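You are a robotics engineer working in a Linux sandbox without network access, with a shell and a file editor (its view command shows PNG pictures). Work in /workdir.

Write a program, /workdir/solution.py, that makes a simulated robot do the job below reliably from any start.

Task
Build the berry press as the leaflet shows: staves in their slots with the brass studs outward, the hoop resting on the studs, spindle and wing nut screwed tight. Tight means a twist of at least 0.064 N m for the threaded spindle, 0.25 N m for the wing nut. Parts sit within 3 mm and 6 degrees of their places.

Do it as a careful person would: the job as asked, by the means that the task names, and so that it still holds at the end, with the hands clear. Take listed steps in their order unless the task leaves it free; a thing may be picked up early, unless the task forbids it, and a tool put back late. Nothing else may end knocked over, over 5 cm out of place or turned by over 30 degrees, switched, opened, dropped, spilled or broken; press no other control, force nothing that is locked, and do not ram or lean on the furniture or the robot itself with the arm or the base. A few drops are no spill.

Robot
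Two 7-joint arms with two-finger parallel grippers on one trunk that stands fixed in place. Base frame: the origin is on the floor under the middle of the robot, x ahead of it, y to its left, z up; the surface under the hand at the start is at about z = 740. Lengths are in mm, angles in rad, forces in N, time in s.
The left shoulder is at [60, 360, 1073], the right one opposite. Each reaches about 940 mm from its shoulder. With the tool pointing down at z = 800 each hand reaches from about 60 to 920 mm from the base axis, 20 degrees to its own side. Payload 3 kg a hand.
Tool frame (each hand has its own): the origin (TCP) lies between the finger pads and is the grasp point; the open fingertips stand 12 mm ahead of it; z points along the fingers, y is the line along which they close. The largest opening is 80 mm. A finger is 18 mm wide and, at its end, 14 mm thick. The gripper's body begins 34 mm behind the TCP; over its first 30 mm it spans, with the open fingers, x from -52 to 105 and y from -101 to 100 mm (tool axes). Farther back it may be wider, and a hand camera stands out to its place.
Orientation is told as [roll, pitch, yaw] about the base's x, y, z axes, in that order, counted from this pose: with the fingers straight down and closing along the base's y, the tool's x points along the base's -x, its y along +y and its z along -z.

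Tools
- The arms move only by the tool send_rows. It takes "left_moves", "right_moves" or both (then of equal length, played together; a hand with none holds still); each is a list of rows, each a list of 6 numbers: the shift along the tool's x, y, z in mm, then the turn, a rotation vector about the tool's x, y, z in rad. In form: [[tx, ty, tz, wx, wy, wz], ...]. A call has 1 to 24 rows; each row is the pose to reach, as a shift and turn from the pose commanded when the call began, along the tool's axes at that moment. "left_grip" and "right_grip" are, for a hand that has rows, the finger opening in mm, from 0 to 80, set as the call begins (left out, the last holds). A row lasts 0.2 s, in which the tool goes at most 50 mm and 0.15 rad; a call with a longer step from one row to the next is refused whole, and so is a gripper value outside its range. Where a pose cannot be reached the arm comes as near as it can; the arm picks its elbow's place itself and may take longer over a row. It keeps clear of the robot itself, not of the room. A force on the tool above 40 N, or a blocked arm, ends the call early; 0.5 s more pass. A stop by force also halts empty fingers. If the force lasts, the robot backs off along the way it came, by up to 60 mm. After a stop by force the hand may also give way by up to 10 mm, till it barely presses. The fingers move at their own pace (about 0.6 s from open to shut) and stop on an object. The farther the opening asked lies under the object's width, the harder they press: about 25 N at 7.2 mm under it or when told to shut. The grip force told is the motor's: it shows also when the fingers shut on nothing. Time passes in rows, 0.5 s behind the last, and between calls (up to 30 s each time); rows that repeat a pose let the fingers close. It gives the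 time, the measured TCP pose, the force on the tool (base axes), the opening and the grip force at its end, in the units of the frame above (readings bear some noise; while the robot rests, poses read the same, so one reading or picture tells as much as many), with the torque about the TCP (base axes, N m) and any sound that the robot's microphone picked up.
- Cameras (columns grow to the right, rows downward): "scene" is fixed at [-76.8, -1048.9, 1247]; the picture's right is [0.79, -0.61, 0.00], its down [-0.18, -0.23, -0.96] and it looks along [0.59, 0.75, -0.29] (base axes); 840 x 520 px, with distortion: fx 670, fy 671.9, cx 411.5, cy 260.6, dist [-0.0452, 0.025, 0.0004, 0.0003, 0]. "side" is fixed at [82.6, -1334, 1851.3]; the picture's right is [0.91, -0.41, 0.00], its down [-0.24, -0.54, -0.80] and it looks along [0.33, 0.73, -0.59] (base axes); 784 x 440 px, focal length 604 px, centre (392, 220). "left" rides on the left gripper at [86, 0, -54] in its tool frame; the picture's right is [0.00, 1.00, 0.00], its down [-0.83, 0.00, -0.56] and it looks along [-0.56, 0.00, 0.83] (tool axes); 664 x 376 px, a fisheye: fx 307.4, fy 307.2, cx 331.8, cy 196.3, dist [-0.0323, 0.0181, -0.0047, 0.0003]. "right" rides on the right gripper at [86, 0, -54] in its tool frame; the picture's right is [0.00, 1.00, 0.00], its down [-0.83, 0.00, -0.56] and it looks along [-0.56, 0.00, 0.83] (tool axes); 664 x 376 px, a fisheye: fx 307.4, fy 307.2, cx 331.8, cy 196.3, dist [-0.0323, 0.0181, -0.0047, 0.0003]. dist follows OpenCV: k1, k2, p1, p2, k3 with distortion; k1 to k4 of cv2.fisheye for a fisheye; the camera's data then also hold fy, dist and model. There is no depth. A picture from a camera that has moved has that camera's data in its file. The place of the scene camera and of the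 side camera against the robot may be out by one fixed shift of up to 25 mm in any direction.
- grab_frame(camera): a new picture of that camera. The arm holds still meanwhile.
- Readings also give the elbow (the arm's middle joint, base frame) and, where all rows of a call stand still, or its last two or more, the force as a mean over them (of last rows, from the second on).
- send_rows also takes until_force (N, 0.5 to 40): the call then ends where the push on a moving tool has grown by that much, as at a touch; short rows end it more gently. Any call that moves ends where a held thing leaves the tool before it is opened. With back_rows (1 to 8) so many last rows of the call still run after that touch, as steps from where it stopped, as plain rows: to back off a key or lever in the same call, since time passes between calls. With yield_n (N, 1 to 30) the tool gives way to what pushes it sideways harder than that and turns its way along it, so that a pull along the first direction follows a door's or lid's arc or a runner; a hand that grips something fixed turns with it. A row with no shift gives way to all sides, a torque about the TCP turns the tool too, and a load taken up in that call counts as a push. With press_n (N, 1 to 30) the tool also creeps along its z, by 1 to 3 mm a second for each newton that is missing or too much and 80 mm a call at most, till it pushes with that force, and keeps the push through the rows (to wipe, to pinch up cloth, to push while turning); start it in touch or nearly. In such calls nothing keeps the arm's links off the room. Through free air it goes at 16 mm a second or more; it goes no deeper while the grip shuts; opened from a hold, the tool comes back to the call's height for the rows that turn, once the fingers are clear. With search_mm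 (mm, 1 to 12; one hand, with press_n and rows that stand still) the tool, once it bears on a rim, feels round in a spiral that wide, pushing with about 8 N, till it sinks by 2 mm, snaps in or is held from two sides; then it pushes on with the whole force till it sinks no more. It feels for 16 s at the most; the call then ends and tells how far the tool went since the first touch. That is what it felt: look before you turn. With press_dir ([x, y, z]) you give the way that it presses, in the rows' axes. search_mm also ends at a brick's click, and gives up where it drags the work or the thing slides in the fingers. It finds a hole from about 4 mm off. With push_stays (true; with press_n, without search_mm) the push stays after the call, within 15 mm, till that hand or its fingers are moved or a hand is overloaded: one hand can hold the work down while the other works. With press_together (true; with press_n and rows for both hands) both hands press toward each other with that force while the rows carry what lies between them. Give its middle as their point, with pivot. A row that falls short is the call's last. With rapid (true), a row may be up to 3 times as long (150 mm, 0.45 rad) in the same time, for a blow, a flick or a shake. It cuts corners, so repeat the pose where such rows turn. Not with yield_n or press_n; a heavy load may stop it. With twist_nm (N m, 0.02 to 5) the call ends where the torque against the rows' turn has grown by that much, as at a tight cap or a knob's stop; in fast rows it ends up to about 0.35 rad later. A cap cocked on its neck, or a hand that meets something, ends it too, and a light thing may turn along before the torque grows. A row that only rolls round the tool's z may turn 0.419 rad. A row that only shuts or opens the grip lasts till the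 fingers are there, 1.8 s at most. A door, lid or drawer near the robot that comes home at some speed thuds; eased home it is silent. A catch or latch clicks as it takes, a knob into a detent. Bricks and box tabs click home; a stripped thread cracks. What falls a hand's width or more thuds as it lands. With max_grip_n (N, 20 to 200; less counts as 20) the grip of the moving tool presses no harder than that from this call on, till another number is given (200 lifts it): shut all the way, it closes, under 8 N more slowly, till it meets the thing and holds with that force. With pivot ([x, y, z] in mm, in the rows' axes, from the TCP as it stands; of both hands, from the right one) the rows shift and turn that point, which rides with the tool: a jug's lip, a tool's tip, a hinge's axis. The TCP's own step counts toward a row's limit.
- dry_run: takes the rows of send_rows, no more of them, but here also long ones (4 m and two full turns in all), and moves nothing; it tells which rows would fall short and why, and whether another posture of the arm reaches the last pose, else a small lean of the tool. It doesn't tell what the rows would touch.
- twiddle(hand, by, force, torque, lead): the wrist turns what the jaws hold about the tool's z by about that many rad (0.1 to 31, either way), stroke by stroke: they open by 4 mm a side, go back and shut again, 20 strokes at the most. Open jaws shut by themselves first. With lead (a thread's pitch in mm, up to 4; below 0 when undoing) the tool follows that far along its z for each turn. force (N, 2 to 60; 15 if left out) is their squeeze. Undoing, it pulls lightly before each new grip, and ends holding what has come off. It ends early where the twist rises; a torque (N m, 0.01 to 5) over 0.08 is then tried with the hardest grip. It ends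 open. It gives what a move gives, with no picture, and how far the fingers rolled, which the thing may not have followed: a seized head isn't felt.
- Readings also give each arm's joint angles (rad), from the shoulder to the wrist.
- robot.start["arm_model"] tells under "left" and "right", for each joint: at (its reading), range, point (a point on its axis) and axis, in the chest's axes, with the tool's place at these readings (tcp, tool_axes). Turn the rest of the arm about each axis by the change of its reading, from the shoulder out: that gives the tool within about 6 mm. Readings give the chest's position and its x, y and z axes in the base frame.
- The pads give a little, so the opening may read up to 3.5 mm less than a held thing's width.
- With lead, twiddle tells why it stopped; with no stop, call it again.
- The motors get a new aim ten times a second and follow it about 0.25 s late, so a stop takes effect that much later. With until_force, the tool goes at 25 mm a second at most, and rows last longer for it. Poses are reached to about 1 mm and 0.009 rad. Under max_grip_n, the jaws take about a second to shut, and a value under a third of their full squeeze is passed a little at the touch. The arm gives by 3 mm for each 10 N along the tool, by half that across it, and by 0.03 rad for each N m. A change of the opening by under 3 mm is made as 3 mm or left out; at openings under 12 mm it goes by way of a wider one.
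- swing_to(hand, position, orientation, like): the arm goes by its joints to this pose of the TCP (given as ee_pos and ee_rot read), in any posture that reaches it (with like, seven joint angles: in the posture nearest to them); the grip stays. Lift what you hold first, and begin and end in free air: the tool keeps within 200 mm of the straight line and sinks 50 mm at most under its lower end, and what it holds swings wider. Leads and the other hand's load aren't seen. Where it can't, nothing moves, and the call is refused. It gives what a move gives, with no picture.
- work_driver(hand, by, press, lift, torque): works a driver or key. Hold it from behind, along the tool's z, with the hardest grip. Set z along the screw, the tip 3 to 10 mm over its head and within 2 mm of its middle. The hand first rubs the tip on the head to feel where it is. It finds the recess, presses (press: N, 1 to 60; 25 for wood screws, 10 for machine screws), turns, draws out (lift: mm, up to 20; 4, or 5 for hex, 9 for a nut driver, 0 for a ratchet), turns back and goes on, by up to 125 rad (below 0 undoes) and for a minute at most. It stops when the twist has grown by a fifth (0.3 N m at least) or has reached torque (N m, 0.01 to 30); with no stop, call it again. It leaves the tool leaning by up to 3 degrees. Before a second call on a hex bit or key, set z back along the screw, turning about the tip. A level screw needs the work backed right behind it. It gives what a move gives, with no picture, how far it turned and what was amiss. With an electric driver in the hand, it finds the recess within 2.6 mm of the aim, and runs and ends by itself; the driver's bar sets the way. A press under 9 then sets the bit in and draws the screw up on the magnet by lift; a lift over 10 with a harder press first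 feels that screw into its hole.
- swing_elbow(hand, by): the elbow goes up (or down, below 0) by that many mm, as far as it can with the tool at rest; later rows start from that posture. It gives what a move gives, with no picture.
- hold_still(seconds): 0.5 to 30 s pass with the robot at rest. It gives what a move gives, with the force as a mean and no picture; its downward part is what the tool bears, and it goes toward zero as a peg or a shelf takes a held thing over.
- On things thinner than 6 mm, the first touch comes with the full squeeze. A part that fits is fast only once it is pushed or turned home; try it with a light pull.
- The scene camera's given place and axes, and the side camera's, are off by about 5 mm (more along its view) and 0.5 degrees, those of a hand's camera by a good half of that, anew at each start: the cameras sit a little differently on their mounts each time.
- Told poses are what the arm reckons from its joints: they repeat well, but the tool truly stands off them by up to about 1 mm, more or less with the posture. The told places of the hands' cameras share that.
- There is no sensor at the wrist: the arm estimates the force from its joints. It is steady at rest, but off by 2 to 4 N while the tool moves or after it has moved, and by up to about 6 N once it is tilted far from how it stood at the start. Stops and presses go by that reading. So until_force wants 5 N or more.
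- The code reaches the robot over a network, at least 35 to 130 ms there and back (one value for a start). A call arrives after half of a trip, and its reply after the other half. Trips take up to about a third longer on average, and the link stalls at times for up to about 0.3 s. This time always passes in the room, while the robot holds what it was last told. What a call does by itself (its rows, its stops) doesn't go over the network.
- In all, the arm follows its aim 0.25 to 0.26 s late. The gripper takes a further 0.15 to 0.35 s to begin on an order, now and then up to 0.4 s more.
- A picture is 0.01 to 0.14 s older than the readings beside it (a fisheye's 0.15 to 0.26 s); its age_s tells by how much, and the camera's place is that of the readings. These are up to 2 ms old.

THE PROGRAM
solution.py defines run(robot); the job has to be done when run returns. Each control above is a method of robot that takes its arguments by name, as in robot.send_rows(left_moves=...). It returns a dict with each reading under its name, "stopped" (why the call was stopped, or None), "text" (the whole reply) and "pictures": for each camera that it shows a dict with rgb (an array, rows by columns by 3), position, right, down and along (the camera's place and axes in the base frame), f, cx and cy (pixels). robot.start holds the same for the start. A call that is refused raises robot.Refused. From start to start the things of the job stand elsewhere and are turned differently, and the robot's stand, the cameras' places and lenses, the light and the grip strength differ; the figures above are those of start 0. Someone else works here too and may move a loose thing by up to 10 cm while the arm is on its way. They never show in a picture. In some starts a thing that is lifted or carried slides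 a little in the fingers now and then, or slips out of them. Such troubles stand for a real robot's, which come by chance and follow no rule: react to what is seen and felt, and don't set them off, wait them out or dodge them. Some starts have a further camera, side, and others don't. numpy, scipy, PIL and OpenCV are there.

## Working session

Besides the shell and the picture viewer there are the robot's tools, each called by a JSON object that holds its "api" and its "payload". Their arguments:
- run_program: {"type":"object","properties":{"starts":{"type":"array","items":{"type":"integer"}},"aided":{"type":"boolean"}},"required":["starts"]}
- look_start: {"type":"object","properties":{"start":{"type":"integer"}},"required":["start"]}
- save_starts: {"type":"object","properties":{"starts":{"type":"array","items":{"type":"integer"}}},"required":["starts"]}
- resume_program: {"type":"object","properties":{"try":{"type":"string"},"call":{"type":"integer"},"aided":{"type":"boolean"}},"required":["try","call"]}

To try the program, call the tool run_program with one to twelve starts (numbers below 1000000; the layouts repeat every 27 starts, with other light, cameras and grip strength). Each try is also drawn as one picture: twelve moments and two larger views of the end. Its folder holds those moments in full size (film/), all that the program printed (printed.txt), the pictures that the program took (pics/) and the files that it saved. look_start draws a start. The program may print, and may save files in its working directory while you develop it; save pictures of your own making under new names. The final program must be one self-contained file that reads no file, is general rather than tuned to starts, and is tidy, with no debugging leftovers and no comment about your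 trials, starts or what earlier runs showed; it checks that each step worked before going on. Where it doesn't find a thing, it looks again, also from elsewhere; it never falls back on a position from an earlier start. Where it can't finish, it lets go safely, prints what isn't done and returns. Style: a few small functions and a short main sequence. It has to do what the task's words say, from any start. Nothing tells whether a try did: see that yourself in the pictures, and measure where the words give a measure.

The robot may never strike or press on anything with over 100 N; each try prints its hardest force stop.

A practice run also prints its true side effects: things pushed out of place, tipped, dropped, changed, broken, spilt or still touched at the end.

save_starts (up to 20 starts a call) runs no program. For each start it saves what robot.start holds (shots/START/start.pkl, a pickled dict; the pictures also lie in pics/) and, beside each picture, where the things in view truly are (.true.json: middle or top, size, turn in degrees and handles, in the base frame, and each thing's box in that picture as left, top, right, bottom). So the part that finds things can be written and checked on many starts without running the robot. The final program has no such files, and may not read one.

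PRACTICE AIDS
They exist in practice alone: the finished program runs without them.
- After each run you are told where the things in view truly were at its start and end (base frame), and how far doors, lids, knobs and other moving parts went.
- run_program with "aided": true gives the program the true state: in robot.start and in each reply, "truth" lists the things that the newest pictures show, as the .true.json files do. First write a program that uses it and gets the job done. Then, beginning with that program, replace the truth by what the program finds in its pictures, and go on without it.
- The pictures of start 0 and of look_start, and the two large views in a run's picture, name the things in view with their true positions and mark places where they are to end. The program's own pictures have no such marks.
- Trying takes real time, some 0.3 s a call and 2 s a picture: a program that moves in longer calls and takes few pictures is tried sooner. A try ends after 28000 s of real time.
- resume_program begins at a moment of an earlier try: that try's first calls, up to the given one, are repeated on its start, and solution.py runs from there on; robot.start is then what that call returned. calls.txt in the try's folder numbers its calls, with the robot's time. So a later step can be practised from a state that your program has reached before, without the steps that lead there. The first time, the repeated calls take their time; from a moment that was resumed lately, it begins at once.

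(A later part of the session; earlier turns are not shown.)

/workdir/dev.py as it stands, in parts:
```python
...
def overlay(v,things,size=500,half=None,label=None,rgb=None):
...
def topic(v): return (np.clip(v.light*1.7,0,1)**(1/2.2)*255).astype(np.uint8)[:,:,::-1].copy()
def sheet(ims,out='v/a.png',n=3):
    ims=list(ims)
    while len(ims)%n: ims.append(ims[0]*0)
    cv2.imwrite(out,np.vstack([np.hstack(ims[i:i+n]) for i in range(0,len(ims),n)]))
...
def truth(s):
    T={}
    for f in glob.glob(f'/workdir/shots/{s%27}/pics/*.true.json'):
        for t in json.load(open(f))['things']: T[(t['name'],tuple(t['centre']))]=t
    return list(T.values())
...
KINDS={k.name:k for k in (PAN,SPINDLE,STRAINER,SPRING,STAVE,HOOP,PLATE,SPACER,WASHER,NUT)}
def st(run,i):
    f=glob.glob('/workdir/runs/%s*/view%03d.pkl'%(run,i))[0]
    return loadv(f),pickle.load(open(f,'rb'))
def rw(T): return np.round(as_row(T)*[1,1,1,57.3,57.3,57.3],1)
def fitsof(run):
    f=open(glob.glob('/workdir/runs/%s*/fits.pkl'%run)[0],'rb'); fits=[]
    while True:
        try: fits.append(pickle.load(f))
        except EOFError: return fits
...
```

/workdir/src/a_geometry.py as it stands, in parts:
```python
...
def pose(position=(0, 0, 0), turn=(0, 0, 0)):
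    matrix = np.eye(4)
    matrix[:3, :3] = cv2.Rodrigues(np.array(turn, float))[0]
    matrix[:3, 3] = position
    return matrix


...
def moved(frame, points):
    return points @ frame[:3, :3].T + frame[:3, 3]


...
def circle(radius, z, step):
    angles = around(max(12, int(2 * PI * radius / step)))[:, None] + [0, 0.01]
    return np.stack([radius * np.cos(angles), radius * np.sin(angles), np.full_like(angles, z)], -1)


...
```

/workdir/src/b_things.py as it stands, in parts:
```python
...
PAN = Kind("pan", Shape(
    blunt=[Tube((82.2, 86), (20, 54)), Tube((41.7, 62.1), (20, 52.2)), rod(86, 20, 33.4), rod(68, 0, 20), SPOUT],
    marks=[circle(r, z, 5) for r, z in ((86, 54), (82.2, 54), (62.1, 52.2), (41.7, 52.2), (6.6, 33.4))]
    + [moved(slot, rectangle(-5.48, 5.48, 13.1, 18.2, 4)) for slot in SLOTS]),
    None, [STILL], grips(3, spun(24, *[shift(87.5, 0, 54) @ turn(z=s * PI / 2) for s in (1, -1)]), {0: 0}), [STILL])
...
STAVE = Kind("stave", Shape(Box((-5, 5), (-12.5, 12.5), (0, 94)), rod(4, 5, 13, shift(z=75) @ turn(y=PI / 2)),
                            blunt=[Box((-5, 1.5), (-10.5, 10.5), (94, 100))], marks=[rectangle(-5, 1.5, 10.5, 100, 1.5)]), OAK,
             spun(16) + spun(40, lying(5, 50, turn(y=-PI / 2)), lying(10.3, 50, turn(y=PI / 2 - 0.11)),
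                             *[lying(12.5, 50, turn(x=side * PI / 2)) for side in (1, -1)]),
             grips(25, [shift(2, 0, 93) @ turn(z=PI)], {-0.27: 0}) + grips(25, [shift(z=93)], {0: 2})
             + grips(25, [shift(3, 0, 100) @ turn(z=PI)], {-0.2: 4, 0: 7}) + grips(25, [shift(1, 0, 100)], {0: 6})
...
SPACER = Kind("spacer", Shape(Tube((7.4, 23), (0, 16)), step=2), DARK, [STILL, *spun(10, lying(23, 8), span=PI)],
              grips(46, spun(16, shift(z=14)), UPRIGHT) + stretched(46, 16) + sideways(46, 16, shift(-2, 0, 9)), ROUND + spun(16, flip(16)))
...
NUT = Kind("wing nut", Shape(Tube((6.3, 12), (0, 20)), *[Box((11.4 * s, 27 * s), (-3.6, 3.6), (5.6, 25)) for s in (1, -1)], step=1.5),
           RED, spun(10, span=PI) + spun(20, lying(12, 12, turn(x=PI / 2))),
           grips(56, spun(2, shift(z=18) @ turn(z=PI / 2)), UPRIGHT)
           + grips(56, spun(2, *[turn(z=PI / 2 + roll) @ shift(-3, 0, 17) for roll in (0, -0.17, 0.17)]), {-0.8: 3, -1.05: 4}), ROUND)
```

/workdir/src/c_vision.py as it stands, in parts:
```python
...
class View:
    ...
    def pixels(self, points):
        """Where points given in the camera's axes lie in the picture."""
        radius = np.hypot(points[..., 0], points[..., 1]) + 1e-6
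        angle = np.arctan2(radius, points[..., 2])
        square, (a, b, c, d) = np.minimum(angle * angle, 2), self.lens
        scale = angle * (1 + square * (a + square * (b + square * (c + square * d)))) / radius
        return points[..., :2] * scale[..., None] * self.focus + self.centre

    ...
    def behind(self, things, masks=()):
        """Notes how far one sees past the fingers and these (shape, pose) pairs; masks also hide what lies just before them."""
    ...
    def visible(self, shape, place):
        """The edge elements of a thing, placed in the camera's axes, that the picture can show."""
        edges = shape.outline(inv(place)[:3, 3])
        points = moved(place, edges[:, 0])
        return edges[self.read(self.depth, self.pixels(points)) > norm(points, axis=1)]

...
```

View /workdir/runs/034_start132/film.png

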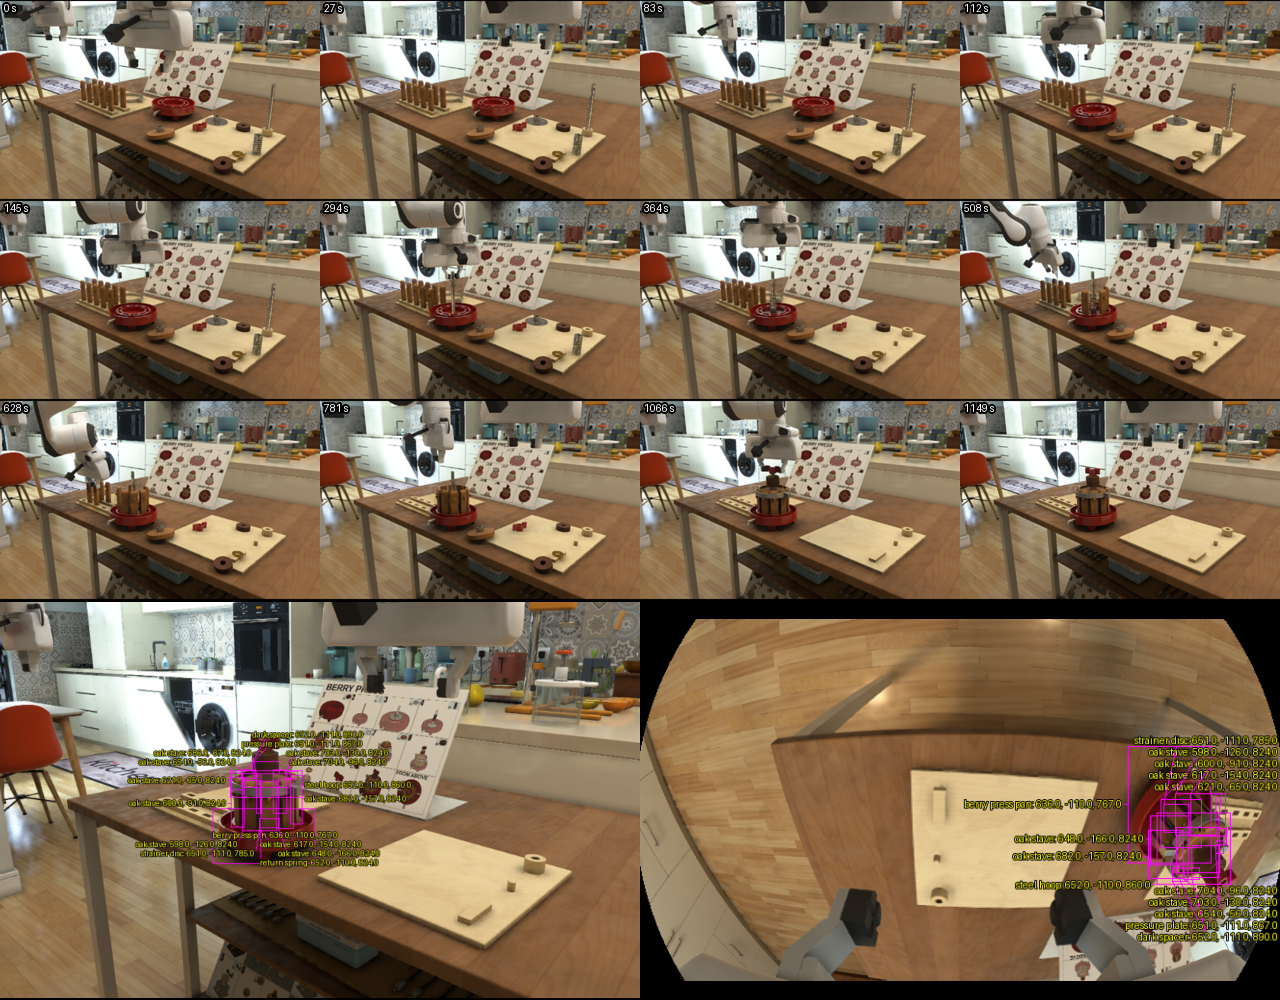

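```bash
cd /workdir && for s in 108 110 115 128 114 124; do echo "== $s"; grep -h "spring" runs/034_start$s/log.txt | cut -c1-170 | head -14; python3 - <<E
from dev import *
print([ (t['centre'],t.get('turn'), t.get('size')) for t in truth($s) if 'spring' in t['name']])
E
done
```

```text
== 108
[22 36s]   search v6 spring 0.43 0.65 [ 766.9 -521.8  751.5  -70.5   68.5   70.5]
[26 53s]   search v7 spring 0.49 0.53 [ 767.5 -520.7  752.   -74.2   66.    74.2]
[48 104s]   search v12 spring 0.48 0.75 [ 767.6 -521.6  751.4  -73.1   66.7   73.1]
[56 118s]   search v14 spring 0.42 0.68 [ 767.7 -522.4  751.6  -72.2   67.3   72.2]
[([765.0, -495.0, 751.0], None, [23.0, 23.0, 56.0])]
== 110
[22 36s]   search v6 spring 0.46 0.68 [ 737.2 -476.3  749.5  -70.    68.8   70. ]
[26 54s]   search v7 spring 0.49 0.70 [ 736.1 -476.1  749.2  -68.7   69.6   68.7]
[30 66s]   search v8 spring 0.41 0.46 [ 737.3 -475.3  749.1  -69.1   69.4   69.1]
[48 108s]   search v12 spring 0.48 0.60 [ 736.  -473.1  749.6  -70.3   68.6   70.3]
[56 122s]   search v14 spring 0.50 0.51 [ 736.1 -469.5  749.5  -69.    69.5   69. ]
[([737.0, -446.0, 751.0], None, [23.0, 23.0, 56.0])]
== 115
[22 35s]   search v6 spring 0.44 0.67 [ 675.  -520.6  750.9  -71.9   67.6   71.9]
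[26 55s]   search v7 spring 0.42 0.72 [ 674.8 -520.7  750.9  -72.    67.5   72. ]
[34 80s]   search v9 spring 0.46 0.53 [ 674.1 -518.5  751.3  -70.9   68.2   70.9]
[39 95s]   search v10 spring 0.41 0.54 [618.7 142.4 759.4   0.    0.   -3.9]
[69 150s]   search v17 spring 0.41 0.47 [686.5 136.5 759.3   0.    0.   -7.3]
[([674.0, -492.0, 751.0], None, [23.0, 23.0, 56.0])]
== 128
[23 43s]   search v6 spring 0.44 0.63 [ 769.7 -322.6  749.8  -71.1   68.1   71.1]
[27 64s]   search v7 spring 0.53 0.50 [ 770.7 -320.9  749.6  -73.1   66.8   73.1]
[31 74s]   search v8 spring 0.40 0.46 [ 772.  -317.9  749.4  -73.9   66.2   73.9]
[36 90s]   search v9 spring 0.41 0.42 [788.5 335.6 759.8 -15.3  89.1  15.3]
[53 132s]   search v13 spring 0.46 0.53 [ 768.5 -311.4  738.4    0.     0.    -6.4]
[([770.0, -296.0, 751.0], None, [23.0, 23.0, 56.0])]
== 114
[22 34s]   search v6 spring 0.50 0.51 [ 531.2 -365.9  750.     3.5   90.    -3.5]
[26 52s]   search v7 spring 0.41 0.52 [ 671.1 -361.1  748.8    0.     0.     5. ]
[30 64s]   search v8 spring 0.54 0.63 [ 531.5 -366.3  750.3    3.5   90.    -3.5]
[130 317s] === spring (cpu 41 wall 506)
[130 317s] plan spring right cost 5.4 at [ 531. -366.  750.] lean 0.52>1.05 wound -0.8>1.3
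[134 324s]   follow v26 spring True 0.47 [ 530.6 -365.5  750.5] tilt 90 d [-0.2  0.7 -1.  -0.5  0.   0. ]
[([559.0, -368.0, 751.0], None, [23.0, 23.0, 56.0])]
== 124
[27 62s]   search v7 spring 0.50 0.71 [ 913.1 -301.2  751.    -0.6   90.     0.6]
[37 91s]   search v9 spring 0.50 0.63 [ 911.5 -300.7  750.4   -0.3   90.     0.3]
[42 102s]   search v10 spring 0.41 0.53 [675.1 226.2 759.1   0.    0.    3.4]
[59 134s]   search v14 spring 0.54 0.59 [ 904.9 -298.1  750.7    2.5   90.    -2.5]
[154 380s] === spring (cpu 60 wall 564)
[154 380s] plan spring right cost 11.0 at [ 905. -298.  751.] lean 0.52>1.05 wound 2.2>1.3
[158 386s]   follow v31 spring True 0.28 [ 909.6 -301.3  750.4] tilt 90 d [ 0.3 -3.   4.9 -6.1  0.   0. ]
[158 386s] plan spring right cost 12.9 at [ 910. -301.  750.] lean 0.52>1.05 wound 2.3>1.2
[161 388s]   follow v32 spring True 0.41 [ 909.9 -300.6  750.9] tilt 90 d [-0.5  0.8  0.3  2.6  0.  -0. ]
[([938.0, -301.0, 751.0], None, [23.0, 23.0, 56.0])]
```

```bash
cd /workdir && for s in 114 121 134; do echo "== $s"; grep -n -B4 -A14 "left the tool" runs/034_start$s/log.txt | cut -c1-200; done; cat runs/034_start121/printed.txt | cut -c1-600
```

```text
== 114
157-[393 727s] === hoop (cpu 63 wall 1028)
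158-[393 727s] plan hoop left cost 1.2 at [824. 255. 749.] lean 0.00>0.00 wound -0.8>-0.4
159-[397 732s]   follow v70 hoop True 0.56/0.61 [820.9 251.5 748.4] tilt 0 d [-2.9 -3.7 -0.5  0.   0.   0.2]
160-[400 736s]   took, opening 11.8 off [ 0.1  0.   0.4 -0.   0.1  0. ]
161:[402 739s]   ! send l the held thing left the tool [807.2, 304.9, 960.4] [-0.2, 2.5, -0.3] 0.0 {'heard': 'thud'}
162-[402 739s]   lowered True height 92.9
163-[408 745s]   search v71 hoop 0.69 0.69 [820.7 254.  748.9   0.    0.   -2. ]
164-[408 745s]   LOST
165-[408 745s] plan hoop left cost 1.0 at [821. 254. 749.] lean 0.00>0.00 wound -0.8>-0.4
166-[412 753s]   follow v72 hoop True 0.61/0.64 [820.5 252.8 749.7] tilt 0 d [-0.1 -1.2  0.8  0.   0.  -0.5]
167-[415 757s]   took, opening 11.8 off [-0.   0.  -0.3 -0.  -0.1  0. ]
168-[419 762s]   hold v73 0.66/0.43/0.40 d [-0.2  0.1 -0.4] [ 0.  -0.2  0.3]
169-[423 768s]   hold v74 0.63/0.38/0.37 d [-0.   0.  -0.1] [ 0.  -0.3  0. ]
170-[423 768s]   lowest 0.0 of 21.0
171-[424 770s]   steer miss [-0.05 -0.19 -0.13] rot [ 0.1 -0.1 -0. ]
172-[425 772s]   lowered True height 0.0
173-[429 775s]   INSPECT v75 True 0.81/0.76
174-[429 775s] === pressure plate (cpu 68 wall 1088)
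175-[429 775s] plan pressure plate right cost 0.1 at [ 725. -190.  749.] lean 0.00>0.00 wound -0.7>-0.2
== 121
177-[465 844s] === pressure plate (cpu 80 wall 1203)
178-[465 844s] plan pressure plate right cost 0.1 at [ 716. -132.  750.] lean 0.00>0.00 wound -0.7>0.0
179-[470 854s]   follow v78 pressure plate True 0.76/0.76 [ 714.9 -132.   750.6] tilt 0 d [-0.9  0.4  0.2  0.   0.   0.1]
180-[473 858s]   took, opening 21.8 off [-0.4  0.  -0.3 -0.  -0.1  0. ]
181:[474 860s]   ! send r the held thing left the tool [713.9, -132.3, 938.1] [0.2, -0.7, 0.3] 0.0 
182-[474 860s]   lowered True height 59.7
183-[480 865s]   search v79 pressure plate 0.74 0.81 [ 715.6 -135.   750.4    0.     0.     0. ]
184-[480 865s]   LOST
185-[480 865s] plan pressure plate right cost 0.1 at [ 716. -135.  750.] lean 0.00>0.00 wound -0.7>0.0
186-[484 870s]   follow v80 pressure plate True 0.75/0.67 [ 715.8 -134.6  750.6] tilt 0 d [0.2 0.4 0.3 0.  0.  0.3]
187-[487 874s]   took, opening 21.8 off [ 0.1  0.  -0.3  0.   0.2  0. ]
188-[491 879s]   hold v81 0.20/0.64/0.44 d [0.6 0.3 5.1] [-0.1 -0.2 -0. ]
189-[491 879s]   lowest 14.3 of 79.1
190-[492 882s]   steer miss [0.01 0.11 0.13] rot [ 0.1 -0.3  0.1]
191-[493 885s]   lowered True height 14.1
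192-[497 888s]   INSPECT v82 True 0.87/0.80
193-[497 888s] === spacer (cpu 84 wall 1257)
194-[497 888s] plan spacer right cost 0.0 at [ 614. -116.  750.] lean 0.00>0.00 wound 0.2>0.0
195-[501 893s]   follow v83 spacer True 0.74/0.74 [ 613.1 -115.9  750.1] tilt 0 d [-0.7  0.1  0.2  0.   0.  -3.5]
--
224-[565 988s]   follow v93 wing nut True 0.47/0.68 [ 576.4 -310.7  751.9] tilt 92 d [ -0.6  -0.2  -0.5   2.3   1.5 -11.5]
225-[565 988s] plan wing nut left cost 6.2 at [ 576. -311.  752.] lean 0.81>0.80 wound -1.0>-1.2
226-[568 991s]   follow v94 wing nut True 0.47/0.55 [ 576.5 -311.1  753.8] tilt 95 d [-0.1  1.8 -0.3  2.8  0.1 -2.7]
227-[571 996s]   took, opening 55.4 off [-1.8 -0.   2.8  0.   0.3 -0. ]
228:[572 998s]   ! send l the held thing left the tool [559.6, -305.2, 881.8] [-2.2, 2.3, 2.2] 0.0 
229-[572 998s]   lowered True height -64.7
230-[580 1012s]   search v95 wing nut 0.55 0.63 [ 577.2 -298.7  749.4   37.7  -98.1  -82. ]
231-[580 1012s]   LOST
232-[580 1012s] plan wing nut NONE
233-[580 1012s]   STOPOVERS 0 None cpu 7
234-[580 1012s] plan wing nut NONE
235-[584 1026s]   follow v96 wing nut True 0.37/0.56 [ 581.1 -297.7  745.5] tilt 97 d [-3.9 -3.2 -2.4  3.9 -0.6  0.9]
236-[584 1026s]   FOUND AGAIN wing nut [ 581.1 -297.7  745.5   38.5 -101.8  -78.7]
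237-[584 1026s] plan wing nut NONE
238-[584 1026s]   STOPOVERS 0 None cpu 6
239-[584 1026s] plan wing nut NONE
240-[587 1035s]   follow v97 wing nut True 0.41/0.56 [ 581.2 -297.8  745.4] tilt 96 d [ 0.  -0.1 -0.2 -0.4  0.9 -2.1]
241-[587 1035s]   FOUND AGAIN wing nut [ 581.2 -297.8  745.4   40.8 -100.5  -80. ]
242-[587 1035s] plan wing nut NONE
== 134
24-[79 151s] === spindle (cpu 44 wall 301)
25-[79 151s] plan spindle right cost 1.8 at [ 861. -513.  748.] lean 0.25>0.25 wound -0.5>-0.1
26-[83 158s]   follow v19 spindle True 0.75 [ 864.  -512.3  748.4] tilt 0 d [ 2.7  0.8  0.1  0.   0.  -0. ]
27-[86 161s]   took, opening 11.5 off [0.3 0.  0.7 0.  0.2 0. ]
28:[87 162s]   ! send r the held thing left the tool [863.6, -511.6, 1013.0] [0.3, -1.0, -0.8] 0.0 
29-[87 162s]   lowered True height 88.6
30-[93 168s]   search v20 spindle 0.49 0.87 [ 863.5 -512.9  748.5   -0.1    0.2    5.1]
31-[97 179s]   search v21 spindle 0.43 0.68 [ 851.6 -509.7  748.2    0.     0.    -1.7]
32-[105 202s]   search v23 spindle 0.44 0.80 [ 852.6 -507.3  747.5    0.7    1.7   -1.6]
33-[110 218s]   search v24 spindle 0.45 0.55 [873.3  83.2 752.6 -74.4  57.9  67.7]
34-[123 260s]   search v27 spindle 0.42 0.42 [ 820.2 -559.8  764.5  -62.3   84.3   70.5]
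35-[127 271s]   search v28 spindle 0.52 0.69 [ 899.  -508.7  749.2  -15.8   91.6   -2.3]
36-[127 271s]   LOST
37-[127 271s] plan spindle NONE
38-[127 271s]   STOPOVERS 0 None cpu 4
39-[127 271s] plan spindle NONE
40-[131 284s]   follow v29 spindle False 0.18/0.12 [ 899.  -508.7  749.2] tilt 93 d [ 0. -0.  0. -0. -0. -0.]
41-[135 288s]   search v30 spindle 0.46 0.84 [ 860.8 -512.   747.3    0.3    1.6    1.7]
42-[139 298s]   search v31 spindle 0.42 0.71 [ 851.1 -509.6  747.9    0.     0.    -1.7]
Not finished: no hand can get at the wing nut. Still to fit: wing nut
```

View /workdir/runs/034_start134/film.png

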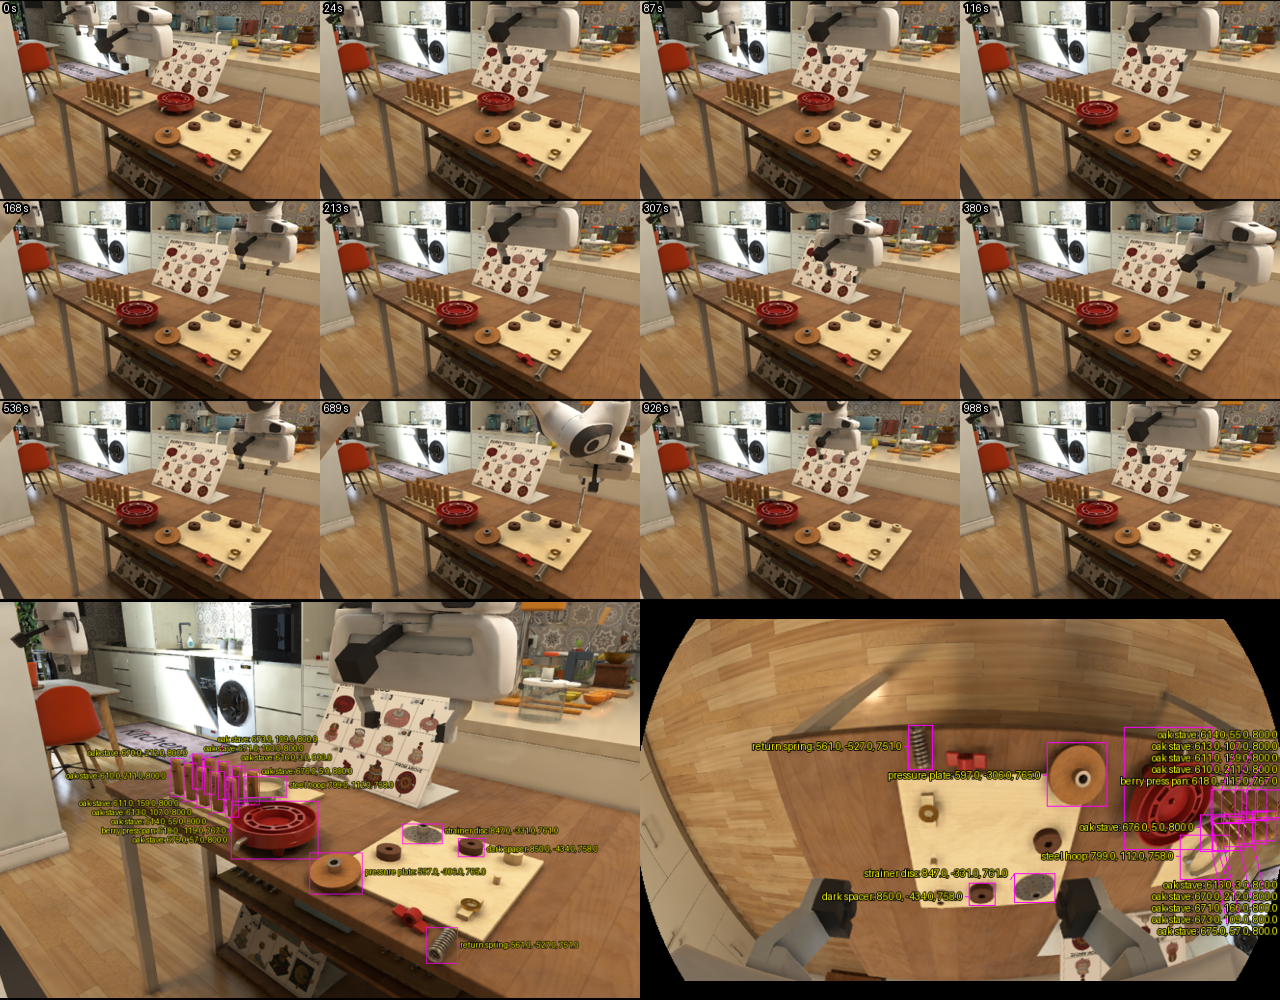

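```bash
cd /workdir && for s in 114 117 127 121 134; do echo "== $s"; grep "wing nut" runs/034_start$s/log.txt | grep -v NONE| cut -c1-200 | head -6; done; cat > t25.py <<'E'
from dev import *
ims=[]
for run,i in [a.split(':') for a in sys.argv[1:]]:
    v,d=st('034_start'+run,int(i)); v.behind([])
    F=[f for f in fitsof('034_start'+run) if f[0]==int(i) and f[1]=='wing nut']
    T=max(F,key=lambda f:f[3])[2]
    a=overlay(v,[(NUT.shape,T)],size=400,label=f'{run} v{i}')
    uv=v.pixels(moved(inv(v.camera)@T,v.visible(NUT.shape,inv(v.camera)@T)[:,0])); c=(uv.min(0)+uv.max(0))/2; half=max((uv.max(0)-uv.min(0)).max()/2+12,25); sc=200/half
    b=cv2.warpAffine(topic(v),np.array([[-sc,0,200+sc*c[0]],[0,-sc,200+sc*c[1]]]),(400,400),flags=cv2.INTER_CUBIC)
    ims+=[b,a]
sheet(ims,n=4)
E
```

```text
== 114
[22 34s]   search v6 wing nut 0.57 0.70 [ 596.2 -149.   750.6   54.5  -87.2  -65.1]
[508 886s] === wing nut (cpu 77 wall 1245)
[512 896s]   follow v88 wing nut True 0.51/0.73 [ 594.3 -149.1  750.4] tilt 90 d [ 0.4 -0.2  1.8 -5.3  1.1  0.2]
[512 896s]   FOUND AGAIN wing nut [ 594.3 -149.1  750.4   51.2  -82.7  -67.6]
[515 907s]   follow v89 wing nut True 0.49/0.69 [ 594.3 -149.1  750.7] tilt 90 d [ 0.   0.3  0.   0.7 -0.2  0.4]
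[515 907s]   FOUND AGAIN wing nut [ 594.3 -149.1  750.7   51.2  -83.4  -67. ]
== 117
[22 37s]   search v6 wing nut 0.61 0.67 [ 577.7 -364.2  751.1   63.1  -80.9  -57.4]
[541 937s] === wing nut (cpu 80 wall 1337)
[545 948s]   follow v92 wing nut True 0.51/0.60 [ 577.6 -363.4  750. ] tilt 90 d [-1.  -0.9  0.2 -6.2  0.5  1.4]
[545 948s]   FOUND AGAIN wing nut [ 577.6 -363.4  750.    57.7  -77.   -59.7]
[548 956s]   follow v93 wing nut True 0.48/0.59 [ 578.2 -363.3  749.2] tilt 91 d [-0.3 -0.7 -0.5  0.6  0.5 -1.2]
[548 956s]   FOUND AGAIN wing nut [ 578.2 -363.3  749.2   59.3  -76.6  -60. ]
== 127
[23 42s]   search v6 wing nut 0.56 0.68 [ 582.8 -322.5  742.7   80.1  -71.1  -79.5]
[528 944s] === wing nut (cpu 74 wall 1292)
[532 955s]   follow v90 wing nut False 0.50/0.56 [ 582.8 -322.5  742.7] tilt 95 d [-0.  0.  0. -0.  0.  0.]
[536 959s]   search v91 wing nut 0.58 0.44 [ 578.9 -321.4  751.5   66.1  -74.1  -74.1]
[540 966s]   search v92 wing nut 0.57 0.68 [ 581.  -322.3  747.7   82.9  -73.7  -79.2]
[540 966s]   FOUND AGAIN wing nut [ 581.  -322.3  747.7   82.9  -73.7  -79.2]
== 121
[23 43s]   search v6 wing nut 0.50 0.59 [ 575.1 -314.2  751.6   55.   -87.9  -87.9]
[31 73s]   search v8 wing nut 0.53 0.62 [ 575.2 -310.4  753.3   65.3  -80.3  -93.9]
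[556 971s] === wing nut (cpu 91 wall 1390)
[556 971s] plan wing nut left cost 3.8 at [ 575. -310.  753.] lean 0.74>0.80 wound -1.1>-1.2
[562 986s]   follow v92 wing nut True 0.55/0.63 [ 575.7 -311.1  752.1] tilt 90 d [ 0.6 -1.  -0.7  2.  -1.  10.5]
[562 986s] plan wing nut left cost 3.4 at [ 576. -311.  752.] lean 0.77>0.80 wound -1.1>-1.2
== 134
[22 33s]   search v6 wing nut 0.58 0.61 [ 598.  -469.5  741.6   85.8  -67.9  -75.3]
```

```bash
cd /workdir && python3 t25.py 114:88 114:89 117:92 127:90 121:92 121:94
```

```text
(no output)
```

View /workdir/v/a.png

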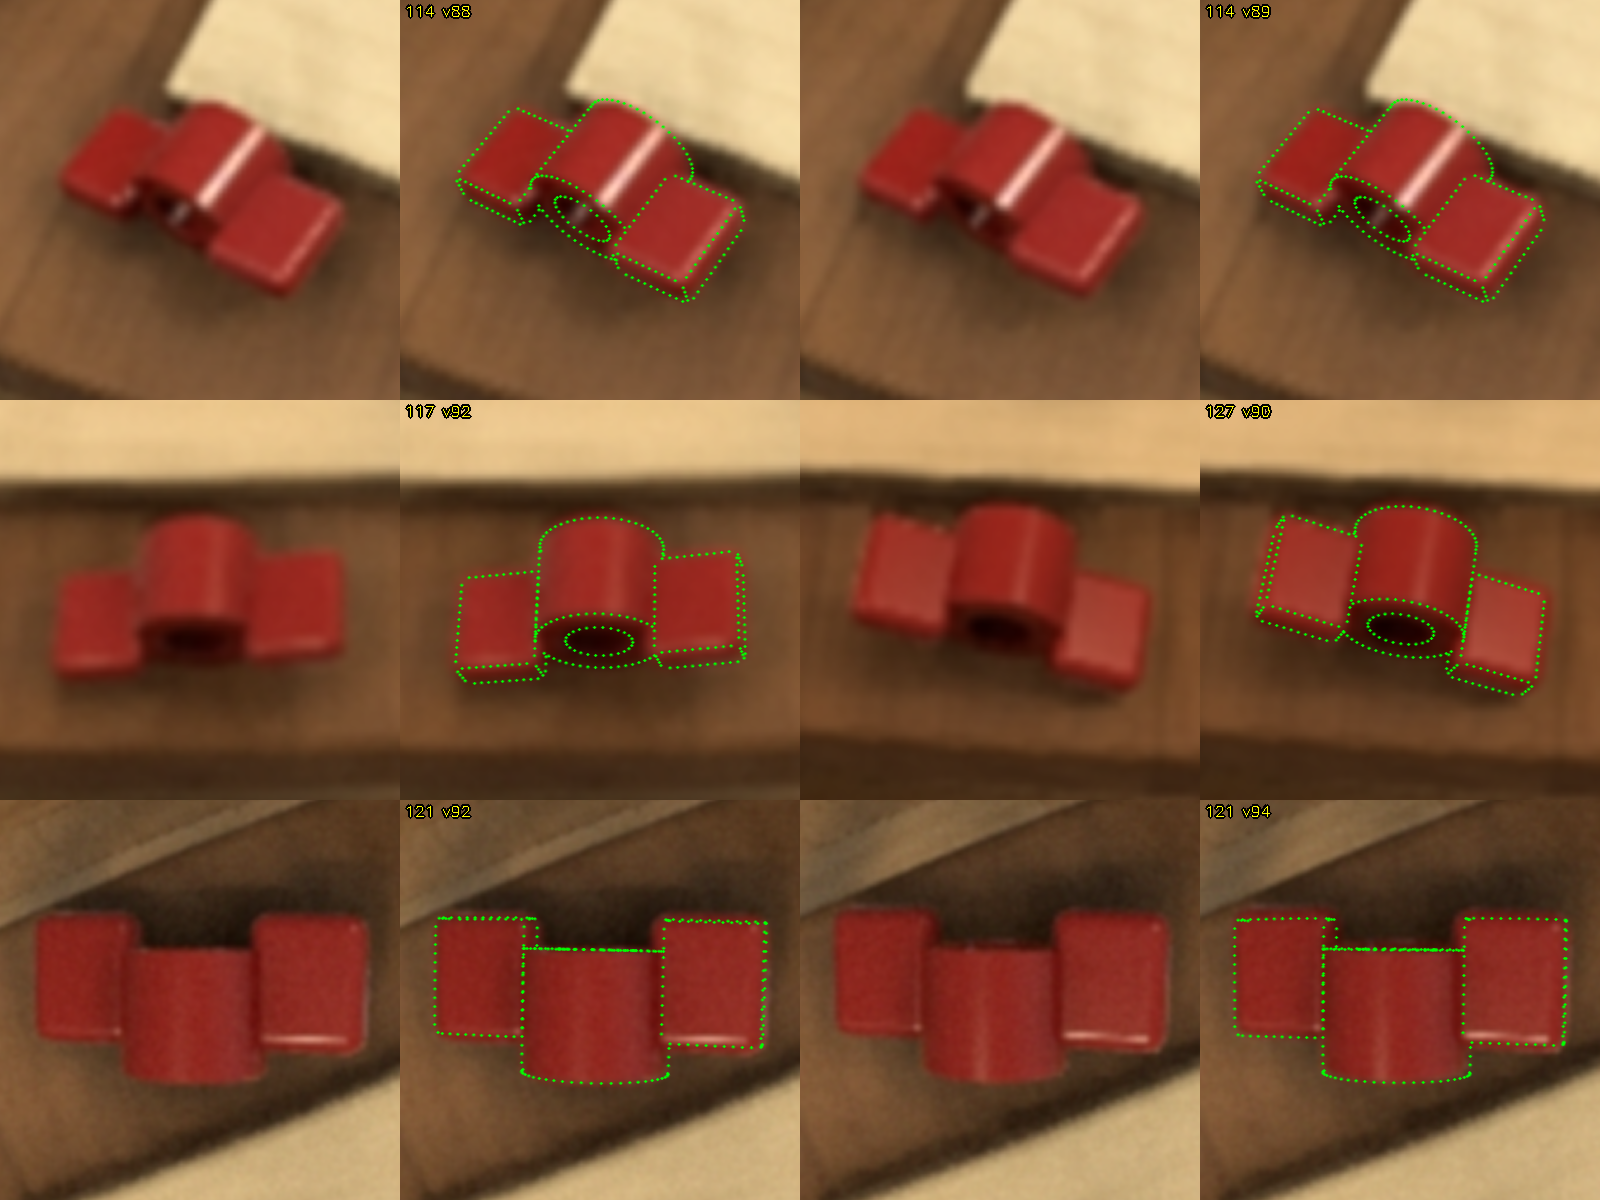

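```bash
cd /workdir && grep -n -B16 -A8 "INSPECT.*False" runs/034_start124/log.txt | cut -c1-200 | head -50; echo; grep -n "spacer" runs/034_start109/log.txt | cut -c1-180 | head -24
```

```text
118-[319 650s]   hold v58 0.61/0.52/0.64 d [-1. -0.  0.] [-0.  -0.8  0. ]
119-[319 650s]   lowest 11.8 of 18.2
120-[322 656s]   steer miss [0.19 0.21 0.18] rot [-0.  -0.3  0. ]
121-[323 657s]   ! send r F touch [589.3, -7.8, 893.3] [-3.0, -1.1, 0.8] 23.8 
122-[330 666s]   steer miss [ 0.45  0.42 -0.09] rot [0.2 0.3 0.1]
123-[331 668s]   ! send r F touch [590.8, -5.8, 893.2] [-0.9, -0.5, -2.8] 24.1 
124-[338 676s]   steer miss [-0.26  0.36 -0.  ] rot [-0.3  0.2  0.1]
125-[339 678s]   ! send r F touch [589.7, -7.7, 893.2] [-0.3, -0.7, -0.3] 24.1 
126-[342 681s]   steer miss [ 0.11  0.23 -0.7 ] rot [-0.2  0.1  0.1]
127-[343 682s]   ! send r F touch [592.4, -6.2, 892.8] [-0.5, -1.0, 1.2] 24.1 
128-[345 684s]   steer miss [ 0.12  0.09 -0.01] rot [ 0.3 -0.1 -0. ]
129-[346 686s]   ! send r F touch [588.3, -9.5, 892.9] [-2.8, -1.8, -0.7] 24.1 
130-[349 689s]   steer miss [ 0.13 -0.16  0.1 ] rot [-0.1  0.2 -0. ]
131-[350 690s]   ! send r F touch [593.5, -3.8, 892.5] [-1.0, 0.0, -0.9] 24.1 
132-[353 694s]   steer miss [-0.22 -0.05 -0.1 ] rot [ 0.1  0.1 -0. ]
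133-[354 695s]   lowered True height 12.3
134:[361 703s]   INSPECT v60 False 0.87/0.34
135-[365 708s]   follow v61 stave False 0.41 [588.5  -8.8 786.9] tilt 0 d [ 0. -0.  0. -0.  0. -0.]
136-[369 711s]   search v62 stave 0.63 0.57 [ 740.2 -121.3  746.    56.1   68.3   66.5]
137-[369 711s]   FOUND AGAIN stave [ 740.2 -121.3  746.    56.1   68.3   66.5]
138-[369 711s] plan stave NONE
139-[369 711s]   STOPOVERS 0 None cpu 5
140-[369 711s] plan stave NONE
141-[373 745s]   follow v63 stave False 0.24/0.39 [ 740.2 -121.3  746. ] tilt 82 d [ 0.  0.  0. -0. -0.  0.]
142-[377 749s]   search v64 stave 0.58 0.60 [ 638.3 -119.6  745.1  -58.3   67.6  -67.3]

8:[23 42s]   search v6 spacer 0.72 0.92 [ 824.8 -235.1  750.9    0.     0.    -4.2]
9:[23 42s]   search v6 spacer 0.70 0.80 [ 519.1 -501.4  762.2   -6.    81.5   -6.7]
197:[482 858s] === spacer (cpu 59 wall 1158)
198:[482 858s] plan spacer right cost 1.1 at [ 825. -235.  751.] lean 0.25>0.25 wound 0.3>0.2
199:[486 864s]   follow v78 spacer True 0.81/0.81 [ 820.7 -234.6  750.1] tilt 0 d [-4.1  0.2 -0.8  0.   0.  -0.1]
206:[499 882s] === spacer (cpu 61 wall 1189)
207:[499 882s] plan spacer right cost 2.3 at [ 519. -501.  762.] lean 0.93>0.50 wound -0.6>-0.0
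208:[503 889s]   follow v81 spacer False 0.33/0.43 [ 519.1 -501.4  762.2] tilt 82 d [-0.  0.  0. -0.  0.  0.]
209:[507 895s]   follow v82 spacer True 0.28/0.59 [ 528.3 -508.8  760.5] tilt 60 d [  3.   -7.4   8.9  -0.7 -21.4   0.2]
210:[507 895s]   FOUND AGAIN spacer [ 528.3 -508.8  760.5   -0.5   60.3    0.8]
211:[507 895s] plan spacer right cost 0.2 at [ 528. -509.  761.] lean 1.05>0.00 wound -0.6>-0.0
212:[511 900s]   follow v83 spacer False 0.28/0.27 [ 528.3 -508.8  760.5] tilt 60 d [-0.  0.  0.  0.  0. -0.]
213:[515 906s]   follow v84 spacer True 0.22/0.63 [ 528.6 -511.9  761.6] tilt 61 d [-0.8 -3.2  0.7  0.6  0.9 -0.4]
214:[515 906s]   FOUND AGAIN spacer [ 528.6 -511.9  761.6   -0.1   61.2    0.2]
215:[515 906s] plan spacer right cost 0.2 at [ 529. -512.  762.] lean 1.07>0.00 wound -0.6>-0.0
216:[519 912s]   follow v85 spacer False 0.26/0.26 [ 528.6 -511.9  761.6] tilt 61 d [ 0.  0.  0. -0.  0.  0.]
217:[523 917s]   follow v86 spacer True 0.22/0.58 [ 528.8 -499.4  762.3] tilt 61 d [-0.5 12.5  0.6  1.  -0.1 -0.6]
218:[523 917s]   FOUND AGAIN spacer [ 528.8 -499.4  762.3    0.5   61.1   -0.9]
219:[523 917s] plan spacer right cost 0.2 at [ 529. -499.  762.] lean 1.07>0.00 wound -0.6>-0.0
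220:[527 923s]   follow v87 spacer False 0.33/0.28 [ 528.8 -499.4  762.3] tilt 61 d [ 0.  0. -0. -0.  0. -0.]
221:[531 929s]   follow v88 spacer True 0.22/0.63 [ 528.  -511.3  762.2] tilt 61 d [ -0.2 -11.9  -0.6  -0.9   0.1   0.5]
222:[531 929s]   FOUND AGAIN spacer [ 528.  -511.3  762.2   -0.    61.2    0. ]
223:[531 929s] plan spacer right cost 0.2 at [ 528. -511.  762.] lean 1.07>0.00 wound -0.6>-0.0
224:[535 935s]   follow v89 spacer False 0.29/0.31 [ 528.  -511.3  762.2] tilt 61 d [ 0.  0.  0.  0. -0.  0.]
```

```bash
cd /workdir && sed -n 108,119p runs/034_start124/log.txt | cut -c1-200; python3 - <<'E'
from dev import *
ims=[]
for r,i in (('034_start109',6),('034_start109',81),('034_start109',82),('034_start124',58),('034_start124',59),('034_start124',60)):
    v,d=st(r,i); im=topic(v)[::-1,::-1].copy(); cv2.putText(im,f'{r} v{i}',(4,16),0,.5,(0,255,255),1); ims.append(im)
sheet(ims,n=2)
E
```

```text
[295 610s]   hold v54 0.67/0.58/0.66 d [-0.2 -0.   0. ] [ 0.1 -0.1 -0. ]
[295 610s]   lowest 0.0 of 18.2
[298 615s]   steer miss [ 0.3  -0.02  0.34] rot [ 0.3 -0.2  0.1]
[299 617s]   lowered True height 1.2
[303 621s]   INSPECT v55 True 0.92/0.85
[303 621s] === stave (cpu 71 wall 854)
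[303 621s] plan stave right cost 9.0 at [678. 161. 750.] lean 0.20>0.20 wound -1.5>-0.5
[308 632s]   follow v56 stave True 0.74 [677.2 161.6 751.5] tilt 0 d [ 0.3 -0.5  1.8  0.   0.  -0.1]
[311 636s]   took, opening 23.8 off [-0.4  0.   0.1  0.   0.1  0. ]
[315 641s]   hold v57 0.71/0.55/0.72 d [-0.2  0.7 -0. ] [-0.3 -0.4  0.1]
[319 650s]   hold v58 0.61/0.52/0.64 d [-1. -0.  0.] [-0.  -0.8  0. ]
[319 650s]   lowest 11.8 of 18.2
```

View /workdir/v/a.png

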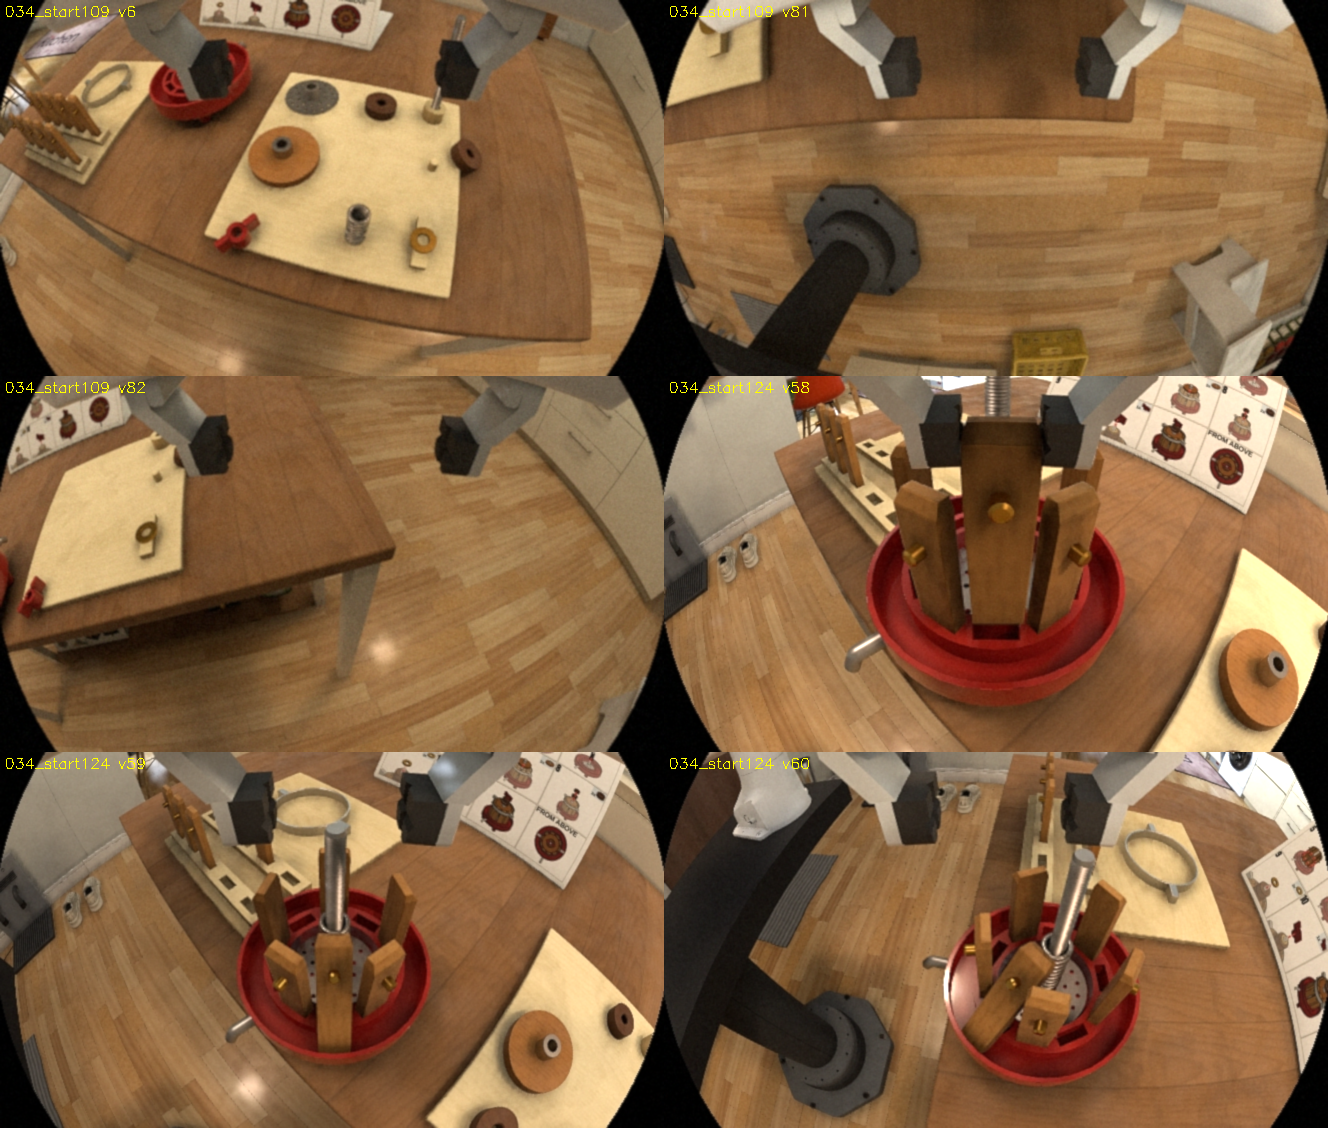

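```bash
cd /workdir && python3 - <<'E'
from dev import *
ims=[]
v,d=st('034_start109',6); v.behind([]); T=pose([519.1,-501.4,762.2],np.radians([-6,81.5,-6.7])); ims.append(overlay(v,[(SPACER.shape,T)],size=600,half=70))
v,d=st('034_start124',58); F=[f for f in fitsof('034_start124') if f[0]==58]
for f in F: print(f[1],rw(f[2]),f[3])
S=[f for f in F if f[1]=='stave'][0][2]; P=[f for f in F if f[1]=='pan'][0][2]
things=[(KINDS[n].shape,p) for n,p,fit in d['things'] if fit]
v.behind(things+[(STAVE.shape,S)])
uvp=v.pixels(moved(inv(v.camera)@P,v.visible(PAN.shape,inv(v.camera)@P)[:,0])); v.behind(things)
uvs=v.pixels(moved(inv(v.camera)@S,v.visible(STAVE.shape,inv(v.camera)@S)[:,0]))
for c,half in ((v.pixels(moved(inv(v.camera)@S,np.array([5.,0,0]))),45),(v.pixels(moved(inv(v.camera)@S,np.array([5.,0,40]))),170)):
    sc=300/half; M=np.array([[-sc,0,300+sc*c[0]],[0,-sc,300+sc*c[1]]]); im=cv2.warpAffine((np.clip(v.light*4,0,1)**(1/2.2)*255).astype(np.uint8)[:,:,::-1].copy(),M,(600,600),flags=cv2.INTER_CUBIC)
    for uv,col in ((uvp,(0,255,0)),(uvs,(255,255,0))):
        for p in uv@M[:,:2].T+M[:,2]: cv2.circle(im,(int(p[0]*16),int(p[1]*16)),18,col,-1,cv2.LINE_AA,4)
    ims.append(im)
sheet(ims,n=3)
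E
grep -i "pan" runs/034_start124/log.txt | cut -c1-170 | head -20
```

```text
stave [ 592.5   -5.6  807.3    1.     0.2 -133.7] 0.6148862515378457
stave [ 591.4   -6.5  799.4   -0.3   -0.2 -133.7] 0.5187368542396535
stave [ 592.8   -5.3  807.3    1.4    0.3 -133.7] 0.6401284085652031
pan [626.5  31.4 740.6   0.    0.  172.4] 0.9231548049255596
[18 32s] pan [813.1  -6.8 738.1   0.    0.  172.8]
[59 134s] plan pan right cost 0.3 at [813.  -7. 738.] lean 0.00>0.00 wound 0.2>-0.0
[63 142s]   follow v15 pan True 0.95 [813.1  -5.2 740.8] tilt 0 d [ 0.2 -1.6  2.8  0.   0.   0.1]
[73 160s] pan [627.1  30.4 738.9   0.    0.  172.4]
[85 175s] calibrated left [-0.6 -0.  -0.1 -0.   0.2 -0.1] pan [627.   31.  739.    0.    0.  172.5]
[90 186s]   follow v20 pan True 0.97 [626.2  31.8 739.8] tilt 0 d [ 0.9 -0.6  0.9  0.   0.  -0. ]
[98 196s] calibrated right [-0.2 -0.3 -0.  -0.2  0.1  0. ] pan [626.3  31.8 740.5   0.    0.  172.5]
[190 435s]   follow v37 pan True 0.98 [626.2  30.6 738.2] tilt 0 d [ 0.1  1.  -2.   0.   0.   0. ]
[217 480s]   follow v41 pan True 0.95 [626.2  31.6 739.8] tilt 0 d [ 0.6 -0.7  1.   0.   0.  -0. ]
[268 565s]   follow v49 pan True 0.95 [627.6  30.9 738.7] tilt 0 d [-1.1  0.5 -1.7  0.   0.   0.2]
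```

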